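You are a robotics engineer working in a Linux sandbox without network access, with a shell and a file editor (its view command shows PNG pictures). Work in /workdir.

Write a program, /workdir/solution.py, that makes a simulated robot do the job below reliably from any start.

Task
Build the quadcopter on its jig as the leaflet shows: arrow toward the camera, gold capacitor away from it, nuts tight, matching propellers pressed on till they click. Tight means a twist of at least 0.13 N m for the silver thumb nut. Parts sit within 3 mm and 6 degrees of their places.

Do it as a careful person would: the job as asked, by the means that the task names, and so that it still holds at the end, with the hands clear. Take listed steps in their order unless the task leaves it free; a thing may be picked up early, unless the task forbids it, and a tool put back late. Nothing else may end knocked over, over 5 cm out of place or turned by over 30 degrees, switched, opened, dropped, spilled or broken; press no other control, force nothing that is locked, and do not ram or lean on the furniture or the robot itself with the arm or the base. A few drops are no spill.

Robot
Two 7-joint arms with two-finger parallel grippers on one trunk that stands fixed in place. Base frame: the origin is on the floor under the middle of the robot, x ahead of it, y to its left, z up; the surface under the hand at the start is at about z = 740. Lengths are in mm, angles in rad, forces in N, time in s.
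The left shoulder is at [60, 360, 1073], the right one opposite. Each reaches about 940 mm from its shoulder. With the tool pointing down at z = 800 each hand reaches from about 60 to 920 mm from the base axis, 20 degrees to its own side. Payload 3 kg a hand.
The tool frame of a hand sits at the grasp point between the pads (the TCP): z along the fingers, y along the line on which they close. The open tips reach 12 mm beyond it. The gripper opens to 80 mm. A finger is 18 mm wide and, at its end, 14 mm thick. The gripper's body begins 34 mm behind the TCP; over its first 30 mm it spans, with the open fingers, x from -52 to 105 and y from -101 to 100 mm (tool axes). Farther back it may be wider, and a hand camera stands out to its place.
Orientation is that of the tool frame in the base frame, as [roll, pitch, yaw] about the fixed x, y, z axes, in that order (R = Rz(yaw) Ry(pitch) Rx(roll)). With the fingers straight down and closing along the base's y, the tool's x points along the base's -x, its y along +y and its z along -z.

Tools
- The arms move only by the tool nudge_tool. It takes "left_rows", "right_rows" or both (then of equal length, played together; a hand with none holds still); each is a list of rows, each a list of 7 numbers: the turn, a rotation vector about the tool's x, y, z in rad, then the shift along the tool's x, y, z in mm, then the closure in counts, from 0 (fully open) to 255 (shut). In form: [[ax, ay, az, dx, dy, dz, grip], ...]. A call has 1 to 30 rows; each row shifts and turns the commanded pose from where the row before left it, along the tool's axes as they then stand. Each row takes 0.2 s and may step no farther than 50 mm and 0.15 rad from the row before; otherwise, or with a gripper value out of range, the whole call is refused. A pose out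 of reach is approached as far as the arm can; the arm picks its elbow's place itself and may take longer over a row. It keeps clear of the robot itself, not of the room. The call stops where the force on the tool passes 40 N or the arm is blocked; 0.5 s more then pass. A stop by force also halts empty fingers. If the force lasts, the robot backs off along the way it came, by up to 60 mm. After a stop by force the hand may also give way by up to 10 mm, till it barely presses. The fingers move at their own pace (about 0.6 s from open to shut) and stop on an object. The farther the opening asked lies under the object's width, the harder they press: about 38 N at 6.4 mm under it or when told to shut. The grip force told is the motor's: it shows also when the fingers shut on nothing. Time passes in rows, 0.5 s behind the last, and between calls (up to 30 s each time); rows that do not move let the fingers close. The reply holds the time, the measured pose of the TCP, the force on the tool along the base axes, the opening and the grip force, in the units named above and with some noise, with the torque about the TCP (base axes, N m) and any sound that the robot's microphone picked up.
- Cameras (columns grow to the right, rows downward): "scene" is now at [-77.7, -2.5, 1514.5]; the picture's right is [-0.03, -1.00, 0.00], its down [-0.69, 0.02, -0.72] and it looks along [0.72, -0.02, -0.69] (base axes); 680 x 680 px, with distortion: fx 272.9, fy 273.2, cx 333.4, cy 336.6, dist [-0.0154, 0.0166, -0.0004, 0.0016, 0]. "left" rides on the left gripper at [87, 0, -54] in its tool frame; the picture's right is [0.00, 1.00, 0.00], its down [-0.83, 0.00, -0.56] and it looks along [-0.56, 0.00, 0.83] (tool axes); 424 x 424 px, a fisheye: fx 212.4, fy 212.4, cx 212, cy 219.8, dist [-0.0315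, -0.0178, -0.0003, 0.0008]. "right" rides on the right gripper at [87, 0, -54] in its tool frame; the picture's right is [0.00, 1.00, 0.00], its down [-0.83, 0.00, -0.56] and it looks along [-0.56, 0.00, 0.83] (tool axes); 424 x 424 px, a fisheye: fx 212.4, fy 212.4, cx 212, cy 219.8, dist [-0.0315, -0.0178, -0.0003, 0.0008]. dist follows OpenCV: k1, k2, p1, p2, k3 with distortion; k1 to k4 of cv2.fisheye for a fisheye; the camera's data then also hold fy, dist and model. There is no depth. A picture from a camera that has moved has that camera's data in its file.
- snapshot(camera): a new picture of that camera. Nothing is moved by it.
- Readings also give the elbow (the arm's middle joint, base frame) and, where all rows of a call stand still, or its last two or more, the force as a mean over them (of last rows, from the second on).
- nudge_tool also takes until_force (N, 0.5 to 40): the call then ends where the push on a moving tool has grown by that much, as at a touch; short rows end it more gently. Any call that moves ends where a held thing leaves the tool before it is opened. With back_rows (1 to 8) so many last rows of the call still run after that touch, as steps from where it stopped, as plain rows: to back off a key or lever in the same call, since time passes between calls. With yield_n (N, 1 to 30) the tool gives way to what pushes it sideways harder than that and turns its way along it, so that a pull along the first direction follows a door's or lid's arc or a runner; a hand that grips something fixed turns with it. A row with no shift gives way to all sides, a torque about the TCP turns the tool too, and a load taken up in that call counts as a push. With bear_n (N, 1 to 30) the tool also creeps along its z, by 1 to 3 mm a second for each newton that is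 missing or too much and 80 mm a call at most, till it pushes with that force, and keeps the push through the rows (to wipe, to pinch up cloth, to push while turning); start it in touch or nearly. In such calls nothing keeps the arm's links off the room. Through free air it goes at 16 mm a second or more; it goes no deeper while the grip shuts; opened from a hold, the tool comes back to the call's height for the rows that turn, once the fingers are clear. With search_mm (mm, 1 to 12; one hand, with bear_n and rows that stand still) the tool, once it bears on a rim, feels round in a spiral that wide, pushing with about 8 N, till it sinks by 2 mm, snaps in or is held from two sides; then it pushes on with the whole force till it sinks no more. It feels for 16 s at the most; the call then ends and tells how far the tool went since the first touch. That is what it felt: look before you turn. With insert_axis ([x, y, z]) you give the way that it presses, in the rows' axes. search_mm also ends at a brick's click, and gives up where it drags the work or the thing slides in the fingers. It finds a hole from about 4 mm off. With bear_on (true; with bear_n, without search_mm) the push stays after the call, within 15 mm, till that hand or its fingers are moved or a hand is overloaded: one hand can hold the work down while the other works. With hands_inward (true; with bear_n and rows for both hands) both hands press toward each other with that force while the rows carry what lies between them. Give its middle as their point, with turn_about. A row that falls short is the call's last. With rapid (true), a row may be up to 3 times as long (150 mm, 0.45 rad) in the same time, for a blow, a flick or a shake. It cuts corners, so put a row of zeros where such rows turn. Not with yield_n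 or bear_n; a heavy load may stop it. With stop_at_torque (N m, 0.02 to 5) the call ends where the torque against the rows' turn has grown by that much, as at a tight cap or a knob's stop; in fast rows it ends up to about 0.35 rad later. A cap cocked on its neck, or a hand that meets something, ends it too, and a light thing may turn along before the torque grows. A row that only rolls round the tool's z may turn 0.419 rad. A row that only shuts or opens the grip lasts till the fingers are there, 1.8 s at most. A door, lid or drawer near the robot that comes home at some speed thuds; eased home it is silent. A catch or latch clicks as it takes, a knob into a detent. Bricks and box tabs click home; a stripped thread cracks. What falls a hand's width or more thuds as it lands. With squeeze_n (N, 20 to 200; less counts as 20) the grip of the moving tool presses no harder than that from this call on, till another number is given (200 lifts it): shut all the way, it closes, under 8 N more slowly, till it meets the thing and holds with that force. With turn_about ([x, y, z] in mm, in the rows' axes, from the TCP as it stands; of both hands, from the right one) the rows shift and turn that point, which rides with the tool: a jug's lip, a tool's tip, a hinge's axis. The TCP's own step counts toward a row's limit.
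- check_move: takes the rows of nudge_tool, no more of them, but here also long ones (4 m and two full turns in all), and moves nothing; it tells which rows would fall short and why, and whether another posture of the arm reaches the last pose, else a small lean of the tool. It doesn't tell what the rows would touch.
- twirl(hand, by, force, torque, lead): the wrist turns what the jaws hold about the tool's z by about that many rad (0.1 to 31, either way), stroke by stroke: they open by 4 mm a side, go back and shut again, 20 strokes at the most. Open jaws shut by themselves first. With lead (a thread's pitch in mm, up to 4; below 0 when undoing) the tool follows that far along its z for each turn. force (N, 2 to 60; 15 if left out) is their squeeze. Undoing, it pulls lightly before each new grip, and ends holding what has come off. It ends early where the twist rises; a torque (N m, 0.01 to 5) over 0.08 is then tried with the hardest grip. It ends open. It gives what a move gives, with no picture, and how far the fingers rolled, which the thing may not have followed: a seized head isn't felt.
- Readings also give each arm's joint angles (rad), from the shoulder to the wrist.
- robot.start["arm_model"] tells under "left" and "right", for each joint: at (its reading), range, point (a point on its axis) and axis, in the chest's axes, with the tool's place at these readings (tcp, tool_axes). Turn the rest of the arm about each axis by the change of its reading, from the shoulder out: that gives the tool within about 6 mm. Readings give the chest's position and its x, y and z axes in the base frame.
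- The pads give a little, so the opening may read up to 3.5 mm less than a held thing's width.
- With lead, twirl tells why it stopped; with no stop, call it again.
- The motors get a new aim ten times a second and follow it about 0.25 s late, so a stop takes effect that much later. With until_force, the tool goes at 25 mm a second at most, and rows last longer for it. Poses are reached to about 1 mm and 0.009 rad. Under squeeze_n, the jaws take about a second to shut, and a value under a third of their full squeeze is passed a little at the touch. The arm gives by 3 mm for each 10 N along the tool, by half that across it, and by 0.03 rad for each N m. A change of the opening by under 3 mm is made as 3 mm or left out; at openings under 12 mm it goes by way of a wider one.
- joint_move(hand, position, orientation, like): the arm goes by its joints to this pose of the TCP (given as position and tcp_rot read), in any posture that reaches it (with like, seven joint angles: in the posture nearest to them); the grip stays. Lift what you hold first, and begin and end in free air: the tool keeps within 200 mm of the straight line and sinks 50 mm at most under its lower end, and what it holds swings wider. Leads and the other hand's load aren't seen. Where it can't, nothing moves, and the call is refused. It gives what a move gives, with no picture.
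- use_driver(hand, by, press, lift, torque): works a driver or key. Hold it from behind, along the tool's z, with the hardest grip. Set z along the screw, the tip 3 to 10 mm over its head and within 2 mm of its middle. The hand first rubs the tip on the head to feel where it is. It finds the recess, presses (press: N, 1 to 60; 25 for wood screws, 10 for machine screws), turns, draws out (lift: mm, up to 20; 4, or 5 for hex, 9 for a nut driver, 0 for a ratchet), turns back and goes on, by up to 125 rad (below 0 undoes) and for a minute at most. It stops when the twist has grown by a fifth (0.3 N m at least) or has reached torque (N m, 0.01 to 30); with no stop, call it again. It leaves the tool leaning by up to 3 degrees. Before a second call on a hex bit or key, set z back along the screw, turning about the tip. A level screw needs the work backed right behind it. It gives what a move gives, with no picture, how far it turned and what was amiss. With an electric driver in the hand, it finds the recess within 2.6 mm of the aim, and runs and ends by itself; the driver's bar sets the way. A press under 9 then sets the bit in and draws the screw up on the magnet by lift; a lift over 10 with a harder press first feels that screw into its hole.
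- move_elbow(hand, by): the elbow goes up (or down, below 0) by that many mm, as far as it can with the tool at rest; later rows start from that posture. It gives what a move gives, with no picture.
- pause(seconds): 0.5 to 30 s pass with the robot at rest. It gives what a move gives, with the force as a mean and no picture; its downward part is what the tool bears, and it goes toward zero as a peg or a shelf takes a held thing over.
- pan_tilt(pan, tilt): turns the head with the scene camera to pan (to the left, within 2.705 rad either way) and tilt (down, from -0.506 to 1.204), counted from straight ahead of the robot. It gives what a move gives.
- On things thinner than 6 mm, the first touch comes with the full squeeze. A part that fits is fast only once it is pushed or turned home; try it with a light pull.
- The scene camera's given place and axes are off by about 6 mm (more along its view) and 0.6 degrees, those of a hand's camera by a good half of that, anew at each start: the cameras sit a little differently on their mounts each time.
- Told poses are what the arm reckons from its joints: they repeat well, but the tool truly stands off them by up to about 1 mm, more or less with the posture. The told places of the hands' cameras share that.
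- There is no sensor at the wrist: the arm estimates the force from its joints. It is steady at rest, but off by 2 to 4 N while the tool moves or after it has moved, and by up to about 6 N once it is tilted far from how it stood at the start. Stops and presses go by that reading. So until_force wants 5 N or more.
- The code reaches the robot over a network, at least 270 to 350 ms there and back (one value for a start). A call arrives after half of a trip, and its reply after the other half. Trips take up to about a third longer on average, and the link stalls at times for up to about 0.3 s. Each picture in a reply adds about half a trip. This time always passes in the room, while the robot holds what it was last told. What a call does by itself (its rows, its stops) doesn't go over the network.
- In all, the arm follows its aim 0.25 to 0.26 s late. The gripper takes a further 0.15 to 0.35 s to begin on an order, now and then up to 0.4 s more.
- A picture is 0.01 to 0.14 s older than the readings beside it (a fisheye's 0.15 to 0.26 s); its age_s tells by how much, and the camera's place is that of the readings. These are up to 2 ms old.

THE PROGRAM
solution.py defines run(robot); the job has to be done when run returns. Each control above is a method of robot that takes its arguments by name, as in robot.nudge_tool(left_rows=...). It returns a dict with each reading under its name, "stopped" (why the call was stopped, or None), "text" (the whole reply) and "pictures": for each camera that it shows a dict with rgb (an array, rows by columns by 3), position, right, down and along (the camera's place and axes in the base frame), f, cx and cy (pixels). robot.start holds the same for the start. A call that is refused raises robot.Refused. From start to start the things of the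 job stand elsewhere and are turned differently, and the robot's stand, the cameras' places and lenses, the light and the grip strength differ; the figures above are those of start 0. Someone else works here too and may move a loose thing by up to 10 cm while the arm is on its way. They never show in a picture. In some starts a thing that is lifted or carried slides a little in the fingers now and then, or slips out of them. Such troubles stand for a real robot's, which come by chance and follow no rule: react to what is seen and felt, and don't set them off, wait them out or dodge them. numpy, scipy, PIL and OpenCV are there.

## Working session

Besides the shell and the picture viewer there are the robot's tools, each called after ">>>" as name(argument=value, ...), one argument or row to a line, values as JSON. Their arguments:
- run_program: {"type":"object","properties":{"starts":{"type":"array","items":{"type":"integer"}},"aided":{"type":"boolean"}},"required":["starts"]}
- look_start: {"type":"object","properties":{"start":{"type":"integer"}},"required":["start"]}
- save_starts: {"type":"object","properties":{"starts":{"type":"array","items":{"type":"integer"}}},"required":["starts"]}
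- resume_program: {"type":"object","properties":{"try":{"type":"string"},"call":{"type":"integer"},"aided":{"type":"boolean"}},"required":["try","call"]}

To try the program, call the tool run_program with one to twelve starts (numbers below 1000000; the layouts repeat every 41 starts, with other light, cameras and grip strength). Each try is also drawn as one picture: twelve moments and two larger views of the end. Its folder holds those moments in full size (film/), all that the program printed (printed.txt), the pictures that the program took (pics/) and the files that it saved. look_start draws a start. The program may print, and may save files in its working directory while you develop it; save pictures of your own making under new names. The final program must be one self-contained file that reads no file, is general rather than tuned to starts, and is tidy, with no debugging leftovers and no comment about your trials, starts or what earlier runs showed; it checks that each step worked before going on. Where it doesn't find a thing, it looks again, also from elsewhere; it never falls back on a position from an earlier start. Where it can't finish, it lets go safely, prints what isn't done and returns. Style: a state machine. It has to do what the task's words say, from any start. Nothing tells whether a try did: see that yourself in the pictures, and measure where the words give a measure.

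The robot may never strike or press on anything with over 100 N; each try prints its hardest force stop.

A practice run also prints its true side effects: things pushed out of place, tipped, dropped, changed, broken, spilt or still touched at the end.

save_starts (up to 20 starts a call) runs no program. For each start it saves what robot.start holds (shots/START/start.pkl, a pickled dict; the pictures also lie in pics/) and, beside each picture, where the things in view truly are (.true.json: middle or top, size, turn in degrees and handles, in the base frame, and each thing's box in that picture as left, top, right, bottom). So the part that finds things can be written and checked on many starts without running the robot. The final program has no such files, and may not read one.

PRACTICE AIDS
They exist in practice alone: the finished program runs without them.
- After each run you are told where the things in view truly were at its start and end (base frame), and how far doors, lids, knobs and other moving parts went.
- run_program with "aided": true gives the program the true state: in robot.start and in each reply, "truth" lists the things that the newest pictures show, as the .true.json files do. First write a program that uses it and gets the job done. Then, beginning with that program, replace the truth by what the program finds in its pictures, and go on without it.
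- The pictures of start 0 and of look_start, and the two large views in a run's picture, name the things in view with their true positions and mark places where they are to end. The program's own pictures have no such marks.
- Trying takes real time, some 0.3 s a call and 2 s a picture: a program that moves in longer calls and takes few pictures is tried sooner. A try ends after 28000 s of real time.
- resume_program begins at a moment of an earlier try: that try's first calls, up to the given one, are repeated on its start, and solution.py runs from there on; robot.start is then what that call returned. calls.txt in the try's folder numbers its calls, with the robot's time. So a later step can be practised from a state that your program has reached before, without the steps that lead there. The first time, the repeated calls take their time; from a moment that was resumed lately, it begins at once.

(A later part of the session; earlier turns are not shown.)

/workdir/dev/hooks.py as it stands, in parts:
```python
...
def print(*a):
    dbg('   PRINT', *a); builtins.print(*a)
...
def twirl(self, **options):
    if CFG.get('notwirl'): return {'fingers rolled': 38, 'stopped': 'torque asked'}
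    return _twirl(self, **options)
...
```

```bash
cd /workdir && for s in 44 76 78 61; do echo "== $s"; grep -E "twirl|PRINT.*nut|DROPPED" runs/017_start$s/log.txt | sed -e "s/'force': 15, 'torque': 0.2, 'lead': 0.8//" -e "s/'hand': //" -e 's/ F\[[^]]*\]//' | cut -c1-250; done | head -80
```

```text
== 44
   #314 t723.9 twirl {'right', 'by': 31, } -> p[717.9, -31.8, 821.1] M[0.2, -0.04, -0.01] g29.2 {'fingers rolled': '17.802', 'strokes': '7'}
   #315 t783.9 twirl {'right', 'by': 31, } -> p[718.2, -32.7, 819.8] M[0.26, 0.08, 0.0] g29.2 {'fingers rolled': '15.708', 'strokes': '6'}
   #316 t820.0 twirl {'right', 'by': 22.490000000000002, } -> p[719.3, -32.2, 819.3] M[-0.05, 0.11, -0.03] g29.0 {'stopped': 'the twist at the wrist rose to the torque asked for', 'fingers rolled': '4.887', 'strokes': '4'}
   #347 t927.4 twirl {'right', 'by': 31, } -> p[719.1, 31.6, 821.4] M[-0.19, -0.01, -0.1] g29.2 {'fingers rolled': '17.104', 'strokes': '6'}
   #348 t987.4 twirl {'right', 'by': 31, } -> p[719.1, 33.0, 819.1] M[-0.03, 0.01, -0.13] g29.9 {'fingers rolled': '15.708', 'strokes': '6'}
   #349 t1045.6 twirl {'right', 'by': 23.188000000000002, } -> p[718.8, 32.1, 818.0] M[0.04, -0.21, -0.09] g29.0 {'stopped': 'the twist at the wrist rose to the torque asked for', 'fingers rolled': '9.809', 'strokes': '6'}
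   #382 t1168.3 twirl {'left', 'by': 31, } -> p[782.1, 31.5, 821.1] M[-0.11, -0.05, 0.05] g29.0 {'fingers rolled': '19.722', 'strokes': '7'}
   #383 t1228.2 twirl {'left', 'by': 31, } -> p[781.9, 32.0, 819.1] M[0.02, -0.17, 0.06] g29.0 {'fingers rolled': '15.533', 'strokes': '6'}
   #384 t1306.3 twirl {'left', 'by': 20.744999999999997, } -> p[782.8, 32.1, 819.7] M[0.05, 0.15, -0.05] g29.0 {'fingers rolled': '15.01', 'strokes': '8'}
   #385 t1337.9 twirl {'left', 'by': 5.734999999999999, } -> p[782.5, 31.4, 819.8] M[-0.01, -0.09, 0.04] g29.2 {'fingers rolled': '5.742', 'strokes': '4'}
   PRINT near right nut: the nut doesn't get tight
   PRINT near right nut: the part isn't where it was seen
   #462 t1579.7 twirl {'left', 'by': 31, } -> p[782.4, 31.7, 820.0] M[0.21, -0.14, 0.06] g28.8 {'stopped': 'the twist at the wrist rose to the torque asked for', 'fingers rolled': '5.184', 'strokes': '5'}
   PRINT near right nut: the part doesn't seem to sit on its seat
   PRINT near left nut: the part isn't where it was seen
   #510 t1760.8 twirl {'right', 'by': 31, } -> p[782.2, -33.1, 822.3] M[0.18, 0.25, -0.07] g29.0 {'fingers rolled': '17.104', 'strokes': '6'}
   #511 t1820.8 twirl {'right', 'by': 31, } -> p[782.9, -32.9, 820.4] M[0.32, -0.22, -0.12] g29.0 {'fingers rolled': '15.708', 'strokes': '6'}
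   #512 t1866.7 twirl {'right', 'by': 23.188000000000002, } -> p[782.5, -32.3, 819.8] M[0.16, 0.02, -0.11] g29.0 {'stopped': 'the twist at the wrist rose to the torque asked for', 'fingers rolled': '6.929', 'strokes': '5'}
== 76
   #361 t760.8 twirl {'left', 'by': 31, } -> p[782.7, 32.3, 820.0] M[-0.07, -0.15, 0.01] g29.0 {'fingers rolled': '19.722', 'strokes': '7'}
   #362 t820.9 twirl {'left', 'by': 31, } -> p[782.1, 32.1, 817.8] M[-0.15, -0.19, -0.03] g29.0 {'fingers rolled': '15.533', 'strokes': '6'}
   #363 t883.0 twirl {'left', 'by': 20.744999999999997, } -> p[782.6, 32.2, 818.5] M[0.1, -0.37, 0.03] g29.0 {'fingers rolled': '11.362', 'strokes': '6'}
   #364 t927.9 twirl {'left', 'by': 9.382999999999996, } -> p[782.4, 32.4, 818.5] M[0.05, -0.32, 0.03] g29.0 {'fingers rolled': '9.39', 'strokes': '5'}
   PRINT far left nut: the nut doesn't get tight
   #387 t1068.3 twirl {'left', 'by': 31, } -> p[784.1, 31.9, 817.0] M[-0.13, -0.18, -0.1] g29.4 {'fingers rolled': '16.232', 'strokes': '7'}
   #388 t1134.7 twirl {'left', 'by': 31, } -> p[782.1, 32.5, 818.4] M[-0.12, -0.26, 0.05] g29.0 {'fingers rolled': '15.708', 'strokes': '6'}
   #389 t1172.6 twirl {'left', 'by': 24.060000000000002, } -> p[782.7, 32.1, 818.7] M[-0.19, -0.33, -0.18] g29.0 {'stopped': 'the twist at the wrist rose to the torque asked for', 'fingers rolled': '4.677', 'strokes': '4'}
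   #422 t1285.0 twirl {'right', 'by': 31, } -> p[782.1, -32.1, 821.4] M[-0.05, -0.29, 0.06] g29.0 {'fingers rolled': '17.104', 'strokes': '6'}
   #423 t1345.3 twirl {'right', 'by': 31, } -> p[782.6, -32.9, 819.5] M[0.0, 0.05, 0.08] g29.0 {'fingers rolled': '15.708', 'strokes': '6'}
   #424 t1403.8 twirl {'right', 'by': 23.188000000000002, } -> p[781.9, -32.7, 817.9] M[-0.11, -0.13, -0.01] g29.0 {'stopped': 'the twist at the wrist rose to the torque asked for', 'fingers rolled': '8.517', 'strokes': '6'}
   #452 t1507.3 twirl {'right', 'by': 31, } -> p[717.9, -32.7, 822.0] M[-0.14, 0.01, 0.02] g29.0 {'fingers rolled': '17.802', 'strokes': '7'}
   #453 t1568.4 twirl {'right', 'by': 31, } -> p[718.6, -33.1, 820.0] M[-0.24, -0.11, 0.02] g29.0 {'fingers rolled': '15.708', 'strokes': '6'}
   #454 t1617.0 twirl {'right', 'by': 22.490000000000002, } -> p[718.2, -31.5, 819.6] M[-0.13, -0.13, -0.02] g29.0 {'stopped': 'the twist at the wrist rose to the torque asked for', 'fingers rolled': '7.261', 'strokes': '5'}
   #485 t1723.6 twirl {'right', 'by': 31, } -> p[717.8, 31.0, 821.6] M[-0.18, -0.09, -0.02] g29.4 {'fingers rolled': '17.104', 'strokes': '6'}
   #486 t1784.0 twirl {'right', 'by': 31, } -> p[718.2, 31.7, 819.9] M[-0.29, -0.02, 0.04] g29.4 {'fingers rolled': '15.708', 'strokes': '6'}
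   #487 t1847.7 twirl {'right', 'by': 23.188000000000002, } -> p[718.4, 32.4, 818.4] M[-0.22, -0.17, 0.12] g29.4 {'fingers rolled': '15.708', 'strokes': '6'}
   #488 t1887.9 twirl {'right', 'by': 7.480000000000004, } -> p[718.7, 31.7, 817.8] M[-0.09, -0.15, 0.1] g29.4 {'fingers rolled': '7.487', 'strokes': '4'}
   PRINT near left nut: the nut doesn't get tight
   #516 t2036.7 twirl {'right', 'by': 31, } -> p[718.9, 32.3, 819.0] M[-0.16, -0.01, 0.02] g30.1 {'fingers rolled': '15.987', 'strokes': '7'}
   #517 t2064.1 twirl {'right', 'by': 31, } -> p[718.8, 31.8, 818.3] M[-0.3, -0.13, 0.14] g29.0 {'stopped': 'the twist at the wrist rose to the torque asked for', 'fingers rolled': '2.164', 'strokes': '4'}
== 78
   #314 t710.6 twirl {'left', 'by': 31, } -> p[781.9, 32.1, 818.3] M[0.01, -0.27, 0.13] g29.1 {'fingers rolled': '19.722', 'strokes': '7'}
   #315 t772.0 twirl {'left', 'by': 31, } -> p[782.0, 32.0, 815.7] M[-0.06, -0.15, 0.12] g29.1 {'fingers rolled': '15.533', 'strokes': '6'}
   #316 t804.8 twirl {'left', 'by': 20.744999999999997, } -> p[782.4, 32.2, 814.5] M[-0.05, -0.17, 0.19] g28.9 {'stopped': 'the twist at the wrist rose to the torque asked for', 'fingers rolled': '2.356', 'strokes': '4'}
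   PRINT far left nut: the part doesn't seem to sit on its seat
   PRINT far right nut: the fingers didn't get round the part as they should
   PRINT far right nut: the part lies differently than it seemed
   #388 t1020.8 twirl {'right', 'by': 31, } -> p[782.1, -31.8, 819.7] M[0.05, -0.02, 0.33] g29.1 {'fingers rolled': '17.104', 'strokes': '6'}
   #389 t1081.9 twirl {'right', 'by': 31, } -> p[781.2, -32.0, 818.1] M[0.17, 0.09, 0.29] g29.1 {'fingers rolled': '15.708', 'strokes': '6'}
   #390 t1136.0 twirl {'right', 'by': 23.188000000000002, } -> p[781.8, -32.2, 818.3] M[0.05, -0.19, 0.22] g28.9 {'stopped': 'the twist at the wrist rose to the torque asked for', 'fingers rolled': '6.353', 'strokes': '6'}
   #419 t1246.3 twirl {'right', 'by': 31, } -> p[717.8, -32.0, 820.0] M[0.21, 0.03, 0.14] g29.1 {'fingers rolled': '17.802', 'strokes': '7'}
   #420 t1306.8 twirl {'right', 'by': 31, } -> p[718.2, -31.2, 818.0] M[0.03, -0.19, 0.28] g29.1 {'fingers rolled': '15.708', 'strokes': '6'}
   #421 t1350.8 twirl {'right', 'by': 22.490000000000002, } -> p[717.9, -30.6, 817.4] M[-0.09, -0.17, 0.24] g28.9 {'stopped': 'the twist at the wrist rose to the torque asked for', 'fingers rolled': '4.102', 'strokes': '5'}
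   #447 t1453.2 twirl {'right', 'by': 31, } -> p[717.6, 32.6, 822.1] M[0.04, 0.03, 0.12] g29.1 {'fingers rolled': '17.104', 'strokes': '6'}
   #448 t1515.4 twirl {'right', 'by': 31, } -> p[717.9, 32.1, 819.5] M[0.11, 0.06, 0.29] g29.4 {'fingers rolled': '15.708', 'strokes': '6'}
   #449 t1552.6 twirl {'right', 'by': 23.188000000000002, } -> p[718.4, 32.6, 818.1] M[0.16, -0.04, 0.19] g29.9 {'stopped': 'the twist at the wrist rose to the torque asked for', 'fingers rolled': '5.603', 'strokes': '4'}
== 61
   #339 t743.4 twirl {'left', 'by': 31, } -> p[781.7, 31.4, 820.3] M[0.41, -0.12, 0.07] g29.1 {'fingers rolled': '19.722', 'strokes': '7'}
   #340 t803.3 twirl {'left', 'by': 31, } -> p[782.0, 31.6, 819.5] M[0.17, -0.17, 0.16] g29.1 {'fingers rolled': '15.533', 'strokes': '6'}
   #341 t836.4 twirl {'left', 'by': 20.744999999999997, } -> p[782.1, 31.5, 819.6] M[0.34, -0.15, -0.09] g29.1 {'stopped': 'the twist at the wrist rose to the torque asked for', 'fingers rolled': '2.356', 'strokes': '4'}
   #371 t946.3 twirl {'right', 'by': 31, } -> p[782.4, -33.1, 821.4] M[0.07, -0.18, 0.08] g29.1 {'fingers rolled': '17.104', 'strokes': '6'}
   #372 t1006.2 twirl {'right', 'by': 31, } -> p[782.9, -33.0, 820.3] M[-0.03, -0.37, -0.06] g29.1 {'fingers rolled': '15.708', 'strokes': '6'}
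   #373 t1049.7 twirl {'right', 'by': 23.188000000000002, } -> p[782.6, -32.8, 820.2] M[0.13, -0.41, 0.04] g28.9 {'stopped': 'the twist at the wrist rose to the torque asked for', 'fingers rolled': '5.725', 'strokes': '5'}
   #402 t1156.6 twirl {'right', 'by': 31, } -> p[718.9, -32.9, 821.7] M[-0.1, -0.09, 0.15] g29.1 {'fingers rolled': '17.802', 'strokes': '7'}
   #403 t1217.6 twirl {'right', 'by': 31, } -> p[718.8, -32.7, 820.2] M[-0.03, -0.08, -0.03] g29.1 {'fingers rolled': '15.708', 'strokes': '6'}
   #404 t1259.5 twirl {'right', 'by': 22.490000000000002, } -> p[718.8, -33.2, 819.6] M[-0.12, -0.28, 0.01] g28.9 {'stopped': 'the twist at the wrist rose to the torque asked for', 'fingers rolled': '4.102', 'strokes': '5'}
   PRINT near left nut: the part isn't where it was seen
   #459 t1419.4 twirl {'right', 'by': 31, } -> p[718.7, 31.2, 820.9] M[0.14, -0.42, 0.02] g29.4 {'fingers rolled': '17.104', 'strokes': '6'}
   #460 t1479.2 twirl {'right', 'by': 31, } -> p[718.8, 31.4, 819.3] M[-0.04, -0.43, 0.03] g29.4 {'fingers rolled': '15.708', 'strokes': '6'}
   #461 t1525.9 twirl {'right', 'by': 23.188000000000002, } -> p[718.5, 32.2, 818.0] M[0.3, -0.24, -0.01] g29.9 {'stopped': 'the twist at the wrist rose to the torque asked for', 'fingers rolled': '6.667', 'strokes': '5'}
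   DROPPED near left propeller carry [850.5 350.  845.5]
```

```bash
cd /workdir && awk '/align far left nut/{f=1} /take_stock far right nut/{f=0} f' runs/017_start76/log.txt | sed -e "s/'force': 15, 'torque': 0.2, 'lead': 0.8//" -e "s/'hand': //" | cut -c1-220 | head -70
```

```text
[346] align far left nut (781s cpu 55)
   refine ['thumb nut'] [347] d [ 0.26 -0.06  0.75  0.05 -0.   -0.04] at [782.53  33.18 818.33  29.72] tilt 0 agreed 0.95
   refine ['thumb nut'] [347] d [-0.21 -0.11  0.97  0.04  0.65 -0.03] at [782.15  32.9  818.55  29.73] tilt 1 agreed 0.95
   refine ['thumb nut'] [347] d [-0.25 -0.07  0.14  0.    0.85 -0.  ] at [782.09  32.92 814.72  29.76] tilt 1 agreed 0.40
   refine ['thumb nut'] [347] d [-0.16 -0.14  3.04 -0.03  0.05  0.02] at [782.21  32.91 814.63  29.78] tilt 0 agreed 0.37
   refine ['jig'] [347] d [-0.36  0.31  0.06 -0.04  0.05 -0.03] at [749.89   0.58 740.46  -0.  ] tilt 0 agreed 0.81
   part vs seat [ 0.39 -0.32 14.93 -0.05  0.05  0.  ] held [-0.24  0.03 -0.82  0.26  0.2  -0.02]
[348] insert far left nut (784s cpu 56)
   #349 t675.3 nudge_tool {'until_force': 7.0} -> p[781.1, 31.2, 823.9] F[-1.1, 2.0, 0.4] M[-0.25, -0.1, 0.1] g17.8 {'stopped': 'stopped in row 11 (right hand): the force on the tool change', 'stopped in row 11 (right ha
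   part vs seat [ 0.28 -0.84  3.73 -0.16 -0.07 -0.  ] held [-0.24  0.03 -0.82  0.26  0.2  -0.02]
[349] let_go far left nut (792s cpu 56)
[351] inspect far left nut (796s cpu 56)
   refine ['thumb nut'] [352] d [ 0.08 -0.06  0.66 -0.03  0.2   0.03] at [782.03  32.56 806.31   0.02] tilt 0 agreed 0.91
[352] choose_part far left nut (798s cpu 56)
[352] tighten far left nut (798s cpu 56)
   #360 t697.2 nudge_tool {'until_force': 7.0} -> p[782.2, 32.3, 824.4] F[-0.1, 0.2, 0.2] M[-0.03, 0.07, -0.11] g31.1 {}
   #361 t760.8 twirl {'left', 'by': 31, } -> p[782.7, 32.3, 820.0] F[-1.8, 1.0, 0.4] M[-0.07, -0.15, 0.01] g29.0 {'fingers rolled': '19.722', 'strokes': '7'}
   #362 t820.9 twirl {'left', 'by': 31, } -> p[782.1, 32.1, 817.8] F[-1.8, 1.7, 0.4] M[-0.15, -0.19, -0.03] g29.0 {'fingers rolled': '15.533', 'strokes': '6'}
   #363 t883.0 twirl {'left', 'by': 20.744999999999997, } -> p[782.6, 32.2, 818.5] F[-2.9, 0.3, -0.7] M[0.1, -0.37, 0.03] g29.0 {'fingers rolled': '11.362', 'strokes': '6'}
   #364 t927.9 twirl {'left', 'by': 9.382999999999996, } -> p[782.4, 32.4, 818.5] F[-2.7, 1.2, 0.2] M[0.05, -0.32, 0.03] g29.0 {'fingers rolled': '9.39', 'strokes': '5'}
   PRINT far left nut: the nut doesn't get tight
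[366] take_stock far left nut (1323s cpu 56)
[366] search far left nut (1323s cpu 56)
   refine ['thumb nut'] [369, 371, 374, 377, 379, 384] d [-0.13  0.61  0.34 -0.    0.   -0.3 ] at [782.79  31.63 800.18  88.66] tilt 0 agreed 0.98
   refine ['thumb nut'] [369, 371, 374, 377, 379, 384] d [-0.13  0.61  0.34 -0.    0.   -0.3 ] at [782.79  31.63 800.18  88.66] tilt 0 agreed 0.98
   refine ['thumb nut'] [369, 371, 374, 377, 379, 384] d [ 0.82  0.11  0.46  0.85  0.33 -0.  ] at [784.38  40.64 809.65 -91.58] tilt 90 agreed 0.57
   refine ['thumb nut'] [369, 371, 374, 377, 379, 384] d [ 1.55  0.86 -0.63 -0.41 -0.93 -0.  ] at [776.82  38.48 809.61 -91.22] tilt 90 agreed 0.50
   refine ['thumb nut'] [369, 371, 374, 377, 379, 384] d [ 0.8   0.17  0.12  0.04 -0.78 -0.  ] at [773.75  30.39 809.62 -66.8 ] tilt 90 agreed 0.54
   refine ['thumb nut'] [369, 371, 374, 377, 379, 384] d [ 0.01  0.14  0.65  0.35 -3.26 -0.  ] at [778.46  23.81 810.23 -25.05] tilt 90 agreed 0.62
   refine ['thumb nut'] [369, 371, 374, 377, 379, 384] d [-1.41  0.01  0.31 -0.35  2.95 -0.  ] at [779.32  23.36 810.19 -21.61] tilt 90 agreed 0.66
   refine ['thumb nut'] [369, 371, 374, 377, 379, 384] d [-1.27  0.14  0.73  3.39  1.01 -0.  ] at [787.53  24.8  810.99  84.09] tilt 90 agreed 0.68
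   refine ['thumb nut'] [369, 371, 374, 377, 379, 384] d [-0.78  0.22 -0.19  0.68  4.12  0.  ] at [791.45  30.03 810.44  69.88] tilt 90 agreed 0.66
   refine ['thumb nut'] [369, 371, 374, 377, 379, 384] d [-0.37  0.33  0.6  -0.09 -0.09  0.  ] at [ 789.48   37.06  810.13 -127.2 ] tilt 90 agreed 0.63
   refine ['thumb nut'] [369, 371, 374, 377, 379, 384] d [-0.02  0.47 -1.37  0.   -0.   -0.41] at [782.72  31.7  819.78  -0.  ] tilt 180 agreed 0.56
   refine ['thumb nut'] [369, 371, 374] d [ 0.09  0.02 -0.11 -0.    0.    0.02] at [853.1  353.85 740.3  145.12] tilt 0 agreed 0.10
   refine ['thumb nut'] [369, 371, 374] d [ 0.09  0.02 -0.11 -0.    0.    0.02] at [853.1  353.85 740.3  145.12] tilt 0 agreed 0.10
   refine ['thumb nut'] [369, 371, 374] d [0. 0. 0. 0. 0. 0.] at [856.   365.8  748.52  -7.77] tilt 90 agreed 0.00
   refine ['thumb nut'] [369, 371, 374] d [-1.32 -1.33  1.87  0.01  0.   -0.  ] at [852.39 359.84 747.17  63.03] tilt 90 agreed 0.20
   refine ['thumb nut'] [369, 371, 374] d [ 0.99  0.29  1.27 -0.34 -0.18 -0.  ] at [844.3  357.91 750.31 104.25] tilt 90 agreed 0.20
   refine ['thumb nut'] [369, 371, 374] d [-3.15  0.59 -1.25 -0.62 -0.32  0.  ] at [ 850.03  343.08  746.02 -107.41] tilt 90 agreed 0.25
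   refine ['thumb nut'] [369, 371, 374] d [ 0.88  0.95  0.01 -0.07  0.03  0.  ] at [850.9  343.47 748.07  81.69] tilt 90 agreed 0.10
   refine ['thumb nut'] [369, 371, 374] d [0. 0. 0. 0. 0. 0.] at [857.87 348.36 748.54  62.44] tilt 90 agreed 0.00
   refine ['thumb nut'] [369, 371, 374] d [-0.06 -0.08  0.35 -0.02 -0.04 -0.  ] at [861.17 357.09 748.82 -51.54] tilt 90 agreed 0.10
   refine ['thumb nut'] [369, 371, 374] d [ 1.4   2.29  1.39 -0.29 -0.01  0.  ] at [858.48 361.94 747.04 -79.51] tilt 90 agreed 0.25
   refine ['thumb nut'] [377, 379, 384] d [ 0.02 -0.   -0.01  0.   -0.    0.  ] at [ 634.48 -271.93  748.7   -24.99] tilt 90 agreed 0.00
   refine ['thumb nut'] [377, 379, 384] d [ 0.87 -0.48 -0.2  -0.06  0.07  0.  ] at [ 634.63 -268.81  747.63   -3.43] tilt 90 agreed 0.10
   refine ['thumb nut'] [377, 379, 384] d [ 1.9  -1.31  1.57  0.24 -0.02  0.  ] at [ 639.73 -262.74  746.48   33.44] tilt 90 agreed 0.10
   refine ['thumb nut'] [377, 379, 384] d [ 0.74 -1.23  0.85  0.11 -0.05  0.  ] at [ 638.34 -282.89  747.3    52.2 ] tilt 90 agreed 0.05
   refine ['thumb nut'] [377, 379, 384] d [-0.21  0.03 -0.06  0.04  0.05 -0.  ] at [ 638.13 -276.13  748.4   -90.22] tilt 90 agreed 0.20
   refine ['thumb nut'] [377, 379, 384] d [ 0.83 -0.36  0.02 -0.08  0.1  -0.  ] at [ 636.07 -254.7   747.7   -12.09] tilt 90 agreed 0.15
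   refine ['thumb nut'] [377, 379, 384] d [-1.9   0.73  1.06 -0.19 -0.14 -0.  ] at [ 641.35 -261.01  747.69 -121.77] tilt 90 agreed 0.15
   refine ['thumb nut'] [377, 379, 384] d [-1.58  0.26  0.93 -0.12 -0.03 -0.  ] at [ 640.77 -264.56  747.12 -110.74] tilt 90 agreed 0.15
    thumb nut [ 657.04 -383.12  746.82  -65.89] tilt 0
    thumb nut [ 663.09 -323.23  746.97 -156.49] tilt 0
    thumb nut [ 669.08 -263.61  746.96   26.37] tilt 0
    thumb nut [782.79  31.63 800.18  88.66] tilt 0
[384] choose_part far left nut (1386s cpu 96)
[384] tighten far left nut (1386s cpu 96)
   #386 t1005.7 nudge_tool {'until_force': 7.0} -> p[782.9, 31.4, 817.2] F[-1.8, 1.3, -1.3] M[0.04, -0.3, -0.01] g31.8 {}
   #387 t1068.3 twirl {'left', 'by': 31, } -> p[784.1, 31.9, 817.0] F[-1.7, 1.0, -1.6] M[-0.13, -0.18, -0.1] g29.4 {'fingers rolled': '16.232', 'strokes': '7'}
   #388 t1134.7 twirl {'left', 'by': 31, } -> p[782.1, 32.5, 818.4] F[-2.3, 1.4, -1.1] M[-0.12, -0.26, 0.05] g29.0 {'fingers rolled': '15.708', 'strokes': '6'}
   #389 t1172.6 twirl {'left', 'by': 24.060000000000002, } -> p[782.7, 32.1, 818.7] F[-2.4, 0.2, 0.0] M[-0.19, -0.33, -0.18] g29.0 {'stopped': 'the twist at the wrist rose to the torque asked for', 'fingers rolled': '4.6
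[391] inspect far left nut (1732s cpu 96)
   refine ['thumb nut'] [392] d [ 0.12  0.06 -1.76 -0.1  -0.03 -0.02] at [782.74  31.75 800.14  88.63] tilt 0 agreed 1.00
[392] choose_part far left nut (1733s cpu 97)
[392] next_step far left nut (1733s cpu 97)
```

```bash
cd /workdir && awk '/^\[8[0-9][0-9]\]/{f=1} f' runs/017_start76/log.txt | grep -v refine | sed -e "s/'hand': //" -e 's/ M\[[^]]*\]//' -e 's/nudge_tool //' | cut -c1-200 | awk '/^\[85[0-9]\]|^\[86[0-9]\]/{f=1} f' | head -50; grep -h heard runs/017_*/log.txt | grep -v "until_force': 34" | sed -e 's/ M\[[^]]*\]//' | cut -c1-240
```

```text
[851] carry far left propeller (3935s cpu 142)
[852] align far left propeller (3940s cpu 142)
   part vs seat [ 0.24 -0.55 13.77  0.28 -0.2  -0.22] held [ 0.1  -0.09  0.01  0.35 -0.78  1.12]
[859] insert far left propeller (3950s cpu 143)
   #860 t2647.0 {'until_force': 7.0} -> p[837.7, 86.2, 804.2] F[-0.5, 1.9, 3.1] g15.7 {}
   part vs seat [ 0.23 -0.53  1.18 -0.13 -0.17 -0.27] held [ 0.1  -0.09  0.01  0.35 -0.78  1.12]
[860] press_home far left propeller (3955s cpu 143)
   #861 t2650.6 {'until_force': 34.0} -> p[839.3, 85.4, 803.1] F[-16.0, 4.8, 23.8] g15.7 {}
   #863 t2653.6 {'until_force': 7.0} -> p[839.2, 85.6, 803.4] F[-2.5, 0.8, 5.6] g15.4 {}
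   PRINT far left propeller: the propeller didn't click
   part vs seat [ 1.08 -0.47  9.47  0.2   0.07  0.13] held [ 0.1  -0.09  0.01  0.35 -0.78  1.12]
[864] align far left propeller (3987s cpu 143)
   part vs seat [ 0.04  0.65 13.67 -0.01  0.1   0.07] held [-0.09 -0.12 -0.33  0.59 -0.85  1.25]
[872] insert far left propeller (3998s cpu 144)
   #873 t2666.1 {'until_force': 7.0} -> p[837.9, 86.3, 803.6] F[-0.8, 1.7, 4.2] g15.4 {}
   part vs seat [-0.1  -0.11  0.99 -0.4  -0.13  0.05] held [-0.09 -0.12 -0.33  0.59 -0.85  1.25]
[873] press_home far left propeller (4004s cpu 144)
   #874 t2669.7 {'until_force': 34.0} -> p[839.0, 85.7, 802.8] F[-18.1, 5.5, 25.5] g15.7 {}
   #875 t2670.7 {} -> p[839.0, 85.6, 802.0] F[-9.3, 1.4, 11.8] g15.4 {'heard': 'snap'}
   #876 t2672.7 {'until_force': 7.0} -> p[839.0, 85.6, 802.0] F[-4.3, -0.9, 4.2] g15.4 {}
   PRINT far left propeller: the propeller didn't click
   part vs seat [-0.91  0.2   6.98  0.   -0.03  0.09] held [-0.09 -0.12 -0.33  0.59 -0.85  1.25]
[877] set_aside far left propeller (4031s cpu 144)
[877] set_down far left propeller (4031s cpu 144)
   #882 t2683.7 {'until_force': 7.0} -> p[871.3, 201.3, 779.8] F[-1.1, 0.5, 0.8] g15.7 {'stopped': 'stopped in row 4 (left hand): the force on the tool changed ', 'stopped in row 4 (left hand)': 'the 
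[885] take_stock far left propeller (4073s cpu 144)
[885] choose_part far left propeller (4073s cpu 144)
   plan left grip [  2.04   0.83 -17.02   3.07 -15.8   21.86] open 13 cost 9.4  twist -13 spare 22
[885] measure_part far left propeller (4073s cpu 144)
   PRINT far left propeller: the part lies differently than it seemed
[889] take_stock far left propeller (4077s cpu 145)
[889] choose_part far left propeller (4077s cpu 145)
   plan left grip [  2.04   0.83 -17.02   3.07 -15.8   21.86] open 13 cost 9.1  twist -13 spare 24
[889] measure_part far left propeller (4078s cpu 145)
[896] grasp far left propeller (4083s cpu 145)
   #898 t2704.3 {'until_force': 7.0} -> p[871.0, 202.3, 796.6] F[-3.7, 2.1, 1.0] g30.4 {}
   #899 t2706.3 {'until_force': 7.0} -> p[870.8, 203.3, 781.9] F[-0.3, 0.4, -1.4] g30.4 {}
   held [-0.15 -0.03  0.19 -0.11  0.21 -0.08] gap 15.7
[902] carry far left propeller (4096s cpu 145)
[905] align far left propeller (4124s cpu 145)
   PRINT far left propeller: the part has slid in the fingers
   part vs seat [-0.55 -0.42 13.19 -0.03  0.26  0.11] held [-0.15 -0.03  0.19 -0.11  0.21 -0.08]
[911] set_aside far left propeller (4145s cpu 146)
[911] set_down far left propeller (4145s cpu 146)
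   #916 t2732.4 {'until_force': 7.0} -> p[871.8, 300.9, 780.4] F[-1.6, 0.5, 1.9] g15.7 {'stopped': 'stopped in row 4 (left hand): the force on the tool passed its limit at 42 N (the readings are from 
   #917 t2733.3 {} -> p[870.9, 300.7, 780.4] F[1.0, -0.4, -0.4] g15.7 {'stops so far': '1, the hardest at 42 N'}
   #918 t2734.9 {} -> p[870.7, 300.8, 780.8] F[-2.4, 0.5, -0.6] g29.7 {'stops so far': '1, the hardest at 42 N'}
   #919 t2736.6 {} -> p[870.5, 301.2, 821.9] F[-1.1, 0.5, -0.7] g29.7 {'stops so far': '1, the hardest at 42 N'}
[919] take_stock far left propeller (4195s cpu 146)
[919] choose_part far left propeller (4195s cpu 146)
   #875 t2670.7 nudge_tool {} -> p[839.0, 85.6, 802.0] F[-9.3, 1.4, 11.8] g15.4 {'heard': 'snap'}
```

```bash
cd /workdir && sed -n '338,344p' runs/017_start61/calls.txt | cut -c1-200; cat > solution.py <<'E'
import numpy as np
def run(robot):
    def nut():
        r = robot.snapshot(camera='left')
        return [(t['centre'], t['yaw']) for t in r['truth'] if 'nut' in t['name'] and t['centre'][2] > 790]
    def go(rows, **k):
        return robot.nudge_tool(left_rows=rows, **k)
    def roll(a, g): return [0, 0, a, 0, 0, 0, g]
    def show(tag, r): print(tag, 'Mz', r['left_moment'][2], 'F', r['left_force'], 'j7', r['left_joint angles'][6], 'gap', r['left_finger_gap'], r['left_gripper_force'], r['stopped'], r.get('heard'), nut(), flush=True)
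    show('start', go([roll(0, 160)] * 3))
    show('back', go([roll(-0.4, 160)] * 3 + [roll(0, 160)] * 3))
    for rep in range(3):
        show('free', go([roll(0.1, 160)] * 2 + [roll(0, 160)] * 3))
        show('shut', go([roll(0, 255)] * 3))
        for i in range(8):
            show(f'{rep} {i}', go([roll(0.1, 255)] * 2 + [roll(0, 255)] * 3))
        show('open', go([roll(0, 160)] * 3))
        show('back', go([roll(-0.36, 160)] * 5 + [roll(0, 160)] * 3))
E
```

```text
338 679.2 s nudge_tool
339 743.4 s twirl
340 803.3 s twirl
341 836.4 s twirl
342 837.6 s nudge_tool
343 839.3 s nudge_tool
344 839.6 s snapshot
```

>>> resume_program(
  try="017_start61",
  call=340,
  aided=true,
)

```text
start 61: the program ran to its end; ended at 894 s after 76 calls; force stops 0; side effects: none; picture: runs/018_start61/film.png
truly, at the start (base frame, mm): orange motor arm middle [679.0, 454.0, 778.0], turned -4.0 degrees; green motor arm middle [675.0, 394.0, 778.0], turned -4.0 degrees; orange motor arm middle [667.0, 274.0, 778.0], turned -4.0 degrees; green motor arm middle [671.0, 334.0, 778.0], turned -4.0 degrees; speed controller middle [791.0, -255.0, 763.0], turned -95.0 degrees; flight controller middle [877.0, -262.0, 763.0], turned -95.0 degrees; top plate middle [827.0, -383.0, 765.0], turned -95.0 degrees; red sleeve middle [709.0, -233.0, 763.0], turned -95.0 degrees; red sleeve middle [704.0, -293.0, 763.0], turned -95.0 degrees; red sleeve middle [699.0, -353.0, 763.0], turned -95.0 degrees; red sleeve middle [695.0, -413.0, 763.0], turned -95.0 degrees; small orange propeller middle [868.0, 351.0, 750.0], turned 20.0 degrees; small green propeller middle [837.0, 438.0, 750.0], turned 18.0 degrees; small orange propeller middle [866.0, 154.0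, 750.0], turned 25.0 degrees; small green propeller middle [836.0, 238.0, 750.0], turned -23.0 degrees; silver thumb nut middle [644.0, -228.0, 755.0], turned 175.0 degrees
truly, at the end (base frame, mm): orange motor arm middle [698.0, 55.0, 779.0], turned 133.0 degrees; green motor arm middle [696.0, -54.0, 779.0], turned -135.0 degrees; orange motor arm middle [804.0, -54.0, 780.0], turned -44.0 degrees; green motor arm middle [804.0, 52.0, 779.0], turned 44.0 degrees; speed controller middle [754.0, 0.0, 774.0], turned -91.0 degrees; top plate middle [750.0, 0.0, 806.0], turned -91.0 degrees; red sleeve middle [782.0, 31.0, 784.0], turned -97.0 degrees; red sleeve middle [782.0, -33.0, 784.0], turned -123.0 degrees; red sleeve middle [717.0, -32.0, 784.0], turned -79.0 degrees; red sleeve middle [719.0, 32.0, 784.0], turned -112.0 degrees; small orange propeller middle [868.0, 351.0, 750.0], turned 20.0 degrees; small green propeller middle [837.0, 438.0, 750.0], turned 18.0 degrees; small orange propeller middle [866.0, 154.0, 750.0], turned 25.0 degrees; small green propeller middle [836.0, 238.0, 750.0], turned -23.0 degrees; silver thumb nut middle [782.0, 31.0, 809.0], turned 135.0 degrees; silver thumb nut middle [639.0, -288.0, 755.0], turned 175.0 degrees
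 32.0, 809.0], -114.0)]
back Mz -0.02 F [-0.8, -0.7, -1.5] j7 -1.859 gap 29.6 0.1 None None [([782.0, 32.0, 809.0], -114.0)]
free Mz 0.07 F [-0.2, -1.8, -1.7] j7 -2.058 gap 29.6 0.1 None None [([782.0, 32.0, 809.0], -114.0)]
shut Mz 0.1 F [-0.1, -1.8, -1.7] j7 -2.058 gap 17.7 39.8 None None [([782.0, 32.0, 809.0], -114.0)]
1 0 Mz -0.04 F [-0.9, -1.5, -2.2] j7 -2.255 gap 17.7 39.3 None None [([782.0, 32.0, 809.0], -126.0)]
1 1 Mz -0.04 F [0.1, -2.0, -2.1] j7 -2.456 gap 17.7 39.4 None None [([782.0, 32.0, 809.0], -137.0)]
1 2 Mz 0.15 F [1.0, -2.2, -1.7] j7 -2.656 gap 17.7 39.6 None None [([782.0, 32.0, 809.0], -149.0)]
1 3 Mz -0.01 F [-0.5, -1.6, -0.7] j7 -2.854 gap 17.7 38.7 None None [([782.0, 32.0, 809.0], -160.0)]
1 4 Mz 0.06 F [0.2, -1.5, 0.2] j7 -3.056 gap 17.7 39.2 None None [([782.0, 32.0, 809.0], -172.0)]
1 5 Mz -0.05 F [1.1, -2.7, -0.8] j7 -3.252 gap 17.7 38.7 None None [([782.0, 32.0, 809.0], 177.0)]
1 6 Mz 0.22 F [1.0, -2.9, -0.3] j7 -3.457 gap 17.7 39.0 None None [([782.0, 32.0, 809.0], 166.0)]
1 7 Mz 0.14 F [2.5, -4.5, -0.9] j7 -3.641 gap 17.7 39.0 None None [([782.0, 31.0, 809.0], 156.0)]
open Mz -0.1 F [-0.1, -1.8, -0.9] j7 -3.639 gap 29.6 0.0 None None [([782.0, 31.0, 809.0], 156.0)]
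back Mz 0.12 F [-0.4, -1.4, -0.9] j7 -1.85 gap 29.6 0.1 None None [([782.0, 31.0, 809.0], 156.0)]
free Mz 0.11 F [-0.2, -1.3, -1.9] j7 -2.051 gap 29.6 0.0 None None [([782.0, 31.0, 809.0], 156.0)]
shut Mz 0.09 F [0.4, -1.7, -2.1] j7 -2.051 gap 17.7 39.2 None None [([782.0, 32.0, 809.0], 156.0)]
2 0 Mz 0.28 F [2.1, -4.0, -1.2] j7 -2.253 gap 17.7 38.7 None None [([782.0, 31.0, 809.0], 147.0)]
2 1 Mz -0.01 F [0.6, -5.0, -1.4] j7 -2.449 gap 17.7 38.4 None None [([782.0, 31.0, 809.0], 138.0)]
2 2 Mz 0.3 F [-2.3, -3.1, -0.3] j7 -2.653 gap 18.2 39.0 None None [([783.0, 31.0, 809.0], 138.0)]
2 3 Mz -0.07 F [0.1, -2.1, -1.4] j7 -2.847 gap 17.7 38.8 None None [([782.0, 31.0, 809.0], 138.0)]
2 4 Mz 0.06 F [-1.3, -2.3, -1.9] j7 -3.051 gap 17.9 39.3 None None [([783.0, 31.0, 809.0], 136.0)]
2 5 Mz 0.01 F [-0.7, -1.9, -2.1] j7 -3.253 gap 17.9 39.3 None None [([783.0, 31.0, 809.0], 136.0)]
2 6 Mz 0.07 F [-0.4, -2.9, -1.7] j7 -3.444 gap 17.7 38.9 None None [([783.0, 31.0, 809.0], 136.0)]
2 7 Mz 0.0 F [-0.8, -1.7, 0.3] j7 -3.648 gap 17.9 38.9 None None [([783.0, 31.0, 809.0], 135.0)]
open Mz -0.13 F [-0.3, -2.3, 0.1] j7 -3.648 gap 29.9 0.1 None None [([782.0, 31.0, 809.0], 135.0)]
back Mz 0.18 F [-0.8, -1.7, -1.5] j7 -1.859 gap 29.9 0.0 None None [([782.0, 31.0, 809.0], 135.0)]
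```

```bash
cd /workdir && head -13 runs/018_start61/printed.txt | cut -c1-150; python3 - <<'E'
import pickle
import numpy as np
for s in (61,76,44,78,56,73,71,46):
    import re
    L=open(f'/workdir/runs/017_start{s}/log.txt').read()
    print(s,[ (int(m[0]),float(m[1]),int(m[2]),'T' if 'torque asked' in m[3] else '') for m in [(a[0],a[2],a[3],a[1]) for a in re.findall(r"#(\d+) t\S+ twirl (.*)'fingers rolled': '([\d.]+)', 'strokes': '(\d+)'",L)]])
E
```

```text
start Mz 0.15 F [0.0, -1.6, 0.7] j7 -3.29 gap 29.1 0.0 None None [([782.0, 32.0, 810.0], -27.0)]
back Mz 0.07 F [-0.1, -2.4, -1.7] j7 -2.138 gap 29.1 0.0 None None [([782.0, 32.0, 810.0], -27.0)]
free Mz 0.02 F [-0.3, -1.3, -1.5] j7 -2.328 gap 29.1 0.1 None None [([782.0, 32.0, 810.0], -27.0)]
shut Mz 0.01 F [0.4, -1.5, -1.4] j7 -2.328 gap 17.7 38.9 None None [([782.0, 31.0, 810.0], -27.0)]
0 0 Mz 0.15 F [-0.9, -0.7, -1.1] j7 -2.522 gap 17.7 39.4 None None [([782.0, 31.0, 810.0], -38.0)]
0 1 Mz 0.0 F [-0.9, -1.2, -0.8] j7 -2.712 gap 17.7 39.0 None None [([782.0, 31.0, 810.0], -50.0)]
0 2 Mz 0.03 F [-1.1, -2.2, -0.6] j7 -2.906 gap 17.7 38.8 None None [([782.0, 31.0, 810.0], -61.0)]
0 3 Mz 0.07 F [-0.8, -2.2, -0.9] j7 -3.098 gap 17.7 39.0 None None [([782.0, 31.0, 810.0], -73.0)]
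0 4 Mz 0.03 F [1.4, -1.4, -1.4] j7 -3.288 gap 17.7 39.1 None None [([782.0, 32.0, 810.0], -84.0)]
0 5 Mz 0.02 F [-0.1, -2.3, -1.2] j7 -3.484 gap 17.7 38.2 None None [([782.0, 32.0, 810.0], -96.0)]
0 6 Mz 0.03 F [0.5, -1.2, -0.2] j7 -3.649 gap 17.7 38.9 None None [([782.0, 32.0, 810.0], -107.0)]
0 7 Mz 0.17 F [-0.9, -1.4, 0.4] j7 -3.649 gap 17.7 38.9 None None [([782.0, 32.0, 810.0], -114.0)]
open Mz 0.16 F [-1.0, -1.4, 0.1] j7 -3.648 gap 29.6 0.0 None None [([782.0, 32.0, 809.0], -114.0)]
61 [(339, 19.722, 7, ''), (340, 15.533, 6, ''), (341, 2.356, 4, 'T'), (371, 17.104, 6, ''), (372, 15.708, 6, ''), (373, 5.725, 5, 'T'), (402, 17.802, 7, ''), (403, 15.708, 6, ''), (404, 4.102, 5, 'T'), (459, 17.104, 6, ''), (460, 15.708, 6, ''), (461, 6.667, 5, 'T')]
76 [(361, 19.722, 7, ''), (362, 15.533, 6, ''), (363, 11.362, 6, ''), (364, 9.39, 5, ''), (387, 16.232, 7, ''), (388, 15.708, 6, ''), (389, 4.677, 4, 'T'), (422, 17.104, 6, ''), (423, 15.708, 6, ''), (424, 8.517, 6, 'T'), (452, 17.802, 7, ''), (453, 15.708, 6, ''), (454, 7.261, 5, 'T'), (485, 17.104, 6, ''), (486, 15.708, 6, ''), (487, 15.708, 6, ''), (488, 7.487, 4, ''), (516, 15.987, 7, ''), (517, 2.164, 4, 'T')]
44 [(314, 17.802, 7, ''), (315, 15.708, 6, ''), (316, 4.887, 4, 'T'), (347, 17.104, 6, ''), (348, 15.708, 6, ''), (349, 9.809, 6, 'T'), (382, 19.722, 7, ''), (383, 15.533, 6, ''), (384, 15.01, 8, ''), (385, 5.742, 4, ''), (462, 5.184, 5, 'T'), (510, 17.104, 6, ''), (511, 15.708, 6, ''), (512, 6.929, 5, 'T')]
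78 [(314, 19.722, 7, ''), (315, 15.533, 6, ''), (316, 2.356, 4, 'T'), (388, 17.104, 6, ''), (389, 15.708, 6, ''), (390, 6.353, 6, 'T'), (419, 17.802, 7, ''), (420, 15.708, 6, ''), (421, 4.102, 5, 'T'), (447, 17.104, 6, ''), (448, 15.708, 6, ''), (449, 5.603, 4, 'T')]
56 [(312, 19.722, 7, ''), (313, 15.533, 6, ''), (314, 2.374, 3, 'T'), (348, 17.104, 6, ''), (349, 15.708, 6, ''), (350, 5.445, 5, 'T'), (381, 17.802, 7, ''), (382, 15.708, 6, ''), (383, 4.555, 5, 'T'), (411, 17.104, 6, ''), (412, 15.708, 6, ''), (413, 5.445, 5, 'T')]
73 [(324, 17.802, 7, ''), (325, 15.708, 6, ''), (326, 14.8, 8, 'T'), (353, 17.104, 6, ''), (354, 15.708, 6, ''), (355, 7.697, 6, 'T'), (388, 19.722, 7, ''), (389, 15.533, 6, ''), (390, 8.186, 5, 'T'), (424, 17.104, 6, ''), (425, 15.708, 6, ''), (426, 5.707, 4, 'T')]
71 [(373, 17.802, 7, ''), (374, 15.708, 6, ''), (375, 5.009, 4, 'T'), (400, 17.104, 6, ''), (401, 15.708, 6, ''), (402, 5.445, 5, 'T'), (438, 19.722, 7, ''), (439, 15.533, 6, ''), (440, 4.119, 4, 'T'), (470, 17.104, 6, ''), (471, 15.708, 6, ''), (472, 7.261, 5, 'T')]
46 [(344, 17.802, 7, ''), (345, 15.708, 6, ''), (346, 5.707, 4, 'T'), (372, 17.104, 6, ''), (373, 15.708, 6, ''), (374, 4.992, 5, 'T'), (413, 19.722, 7, ''), (414, 15.533, 6, ''), (415, 13.98, 8, 'T'), (444, 17.104, 6, ''), (445, 15.708, 6, ''), (446, 7.697, 6, 'T')]
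```

```bash
cd /workdir && cat > solution.py <<'E'
import numpy as np
def run(robot):
    def nut():
        r = robot.snapshot(camera='left')
        return [t['yaw'] for t in r['truth'] if 'nut' in t['name'] and t['centre'][2] > 790]
    def go(rows, **k):
        return robot.nudge_tool(left_rows=rows, **k)
    def roll(a, g): return [0, 0, a, 0, 0, 0, g]
    def show(tag, r): print(tag, 'Mz', r['left_moment'][2], 'j7', r['left_joint angles'][6], (r['stopped'] or '')[:110], r.get('heard') or '', nut(), flush=True); return r
    def back(r):
        r = go([roll(0, 160)] * 2); a = r['left_joint angles'][6] + 1.9
        return go([roll(a / 5, 160)] * 5 + [roll(0, 160)] * 2)
    r = back(None)
    for t in (0.05, 0.1, 0.15):
        r = show(f'air {t}', go([roll(0.04, 160)] * 25, stop_at_torque=t)); back(r)
    for _ in range(2):
        go([roll(0, 255)]); r = show('run', go([roll(0.14, 255)] * 9)); back(r)
    for t in (0.05, 0.08, 0.11, 0.14, 0.17, 0.2, 0.25, 0.3, 0.35, 0.4, 0.5, 0.6):
        go([roll(0, 255)]); r = show(f'grip {t}', go([roll(0.03, 255)] * 25, stop_at_torque=t)); back(r)
    for t in (0.2, 0.3, 0.4, 0.6):
        r = show(f'twirl {t}', robot.twirl(hand='left', by=4, force=40, torque=t, lead=0.8)); print('  ', r['fingers rolled'], r['strokes'], r['left_position']); back(r)
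E
```

```text
(no output)
```

>>> resume_program(
  try="017_start61",
  call=340,
  aided=true,
)

```text
start 61: the program ran to its end; ended at 1041 s after 100 calls; force stops 0; side effects: none; picture: runs/019_start61/film.png
truly, at the start (base frame, mm): orange motor arm middle [679.0, 454.0, 778.0], turned -4.0 degrees; green motor arm middle [675.0, 394.0, 778.0], turned -4.0 degrees; orange motor arm middle [667.0, 274.0, 778.0], turned -4.0 degrees; green motor arm middle [671.0, 334.0, 778.0], turned -4.0 degrees; speed controller middle [791.0, -255.0, 763.0], turned -95.0 degrees; flight controller middle [877.0, -262.0, 763.0], turned -95.0 degrees; top plate middle [827.0, -383.0, 765.0], turned -95.0 degrees; red sleeve middle [709.0, -233.0, 763.0], turned -95.0 degrees; red sleeve middle [704.0, -293.0, 763.0], turned -95.0 degrees; red sleeve middle [699.0, -353.0, 763.0], turned -95.0 degrees; red sleeve middle [695.0, -413.0, 763.0], turned -95.0 degrees; small orange propeller middle [868.0, 351.0, 750.0], turned 20.0 degrees; small green propeller middle [837.0, 438.0, 750.0], turned 18.0 degrees; small orange propeller middle [866.0, 154.0, 750.0], turned 25.0 degrees; small green propeller middle [836.0, 238.0, 750.0], turned -23.0 degrees; silver thumb nut middle [644.0, -228.0, 755.0], turned 175.0 degrees
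truly, at the end (base frame, mm): orange motor arm middle [697.0, 55.0, 779.0], turned 134.0 degrees; green motor arm middle [696.0, -54.0, 779.0], turned -135.0 degrees; orange motor arm middle [804.0, -54.0, 780.0], turned -44.0 degrees; green motor arm middle [804.0, 53.0, 779.0], turned 44.0 degrees; speed controller middle [754.0, 0.0, 774.0], turned -91.0 degrees; top plate middle [750.0, 0.0, 806.0], turned -91.0 degrees; red sleeve middle [783.0, 31.0, 784.0], turned -97.0 degrees; red sleeve middle [782.0, -33.0, 784.0], turned -124.0 degrees; red sleeve middle [718.0, -32.0, 784.0], turned -79.0 degrees; red sleeve middle [719.0, 33.0, 784.0], turned -111.0 degrees; small orange propeller middle [868.0, 351.0, 750.0], turned 20.0 degrees; small green propeller middle [837.0, 438.0, 750.0], turned 18.0 degrees; small orange propeller middle [866.0, 154.0, 750.0], turned 25.0 degrees; small green propeller middle [836.0, 238.0, 750.0], turned -23.0 degrees; silver thumb nut middle [783.0, 31.0, 809.0], turned 128.0 degrees; silver thumb nut middle [639.0, -288.0, 755.0], turned 175.0 degrees
air 0.05 Mz 0.02 j7 -2.032 stopped in row 3 (left hand): the torque grew by the amount asked; the commanded pose is now the measured one  [-27.0]
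air 0.1 Mz 0.16 j7 -1.953 stopped in row 3 (left hand): the torque grew by the amount asked; the commanded pose is now the measured one  [-27.0]
air 0.15 Mz 0.05 j7 -2.655 stopped in row 21 (left hand): the torque grew by the amount asked; the commanded pose is now the measured one  [-27.0]
run Mz 0.15 j7 -3.147   [-99.0]
run Mz -0.04 j7 -3.157   [-171.0]
grip 0.05 Mz 0.04 j7 -2.066 stopped in row 6 (left hand): the torque grew by the amount asked; the commanded pose is now the measured one  [-178.0]
grip 0.08 Mz -0.06 j7 -1.918 stopped in row 2 (left hand): the torque grew by the amount asked; the commanded pose is now the measured one  [-179.0]
grip 0.11 Mz 0.07 j7 -1.93 stopped in row 3 (left hand): the torque grew by the amount asked; the commanded pose is now the measured one  [179.0]
grip 0.14 Mz -0.06 j7 -1.918 stopped in row 2 (left hand): the torque grew by the amount asked; the commanded pose is now the measured one  [178.0]
grip 0.17 Mz -0.1 j7 -1.916 stopped in row 2 (left hand): the torque grew by the amount asked; the commanded pose is now the measured one  [177.0]
grip 0.2 Mz 0.09 j7 -2.004 stopped in row 4 (left hand): the torque grew by the amount asked; the commanded pose is now the measured one  [171.0]
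grip 0.25 Mz 0.01 j7 -1.969 stopped in row 3 (left hand): the torque grew by the amount asked; the commanded pose is now the measured one  [170.0]
grip 0.3 Mz -0.12 j7 -2.37 stopped in row 18 (left hand): the torque grew by the amount asked; the commanded pose is now the measured one  [151.0]
grip 0.35 Mz -0.01 j7 -2.494 stopped in row 21 (left hand): the torque grew by the amount asked; the commanded pose is now the measured one  [143.0]
grip 0.4 Mz 0.07 j7 -2.122 stopped in row 8 (left hand): the torque grew by the amount asked; the commanded pose is now the measured one  [139.0]
grip 0.5 Mz 0.24 j7 -2.615   [135.0]
grip 0.6 Mz 0.19 j7 -2.639   [133.0]
twirl 0.2 Mz -0.03 j7 -2.143 the twist at the wrist rose to the torque asked for  [134.0]
   0.035 2 [782.8, 31.2, 820.3]
twirl 0.3 Mz 0.12 j7 -2.206 the twist at the wrist rose to the torque asked for  [133.0]
   0.209 2 [782.7, 30.9, 820.1]
twirl 0.4 Mz -0.02 j7 -2.704   [130.0]
   3.997 2 [782.5, 30.8, 820.1]
twirl 0.6 Mz 0.06 j7 -2.733   [128.0]
   3.997 2 [781.4, 30.7, 821.1]
```

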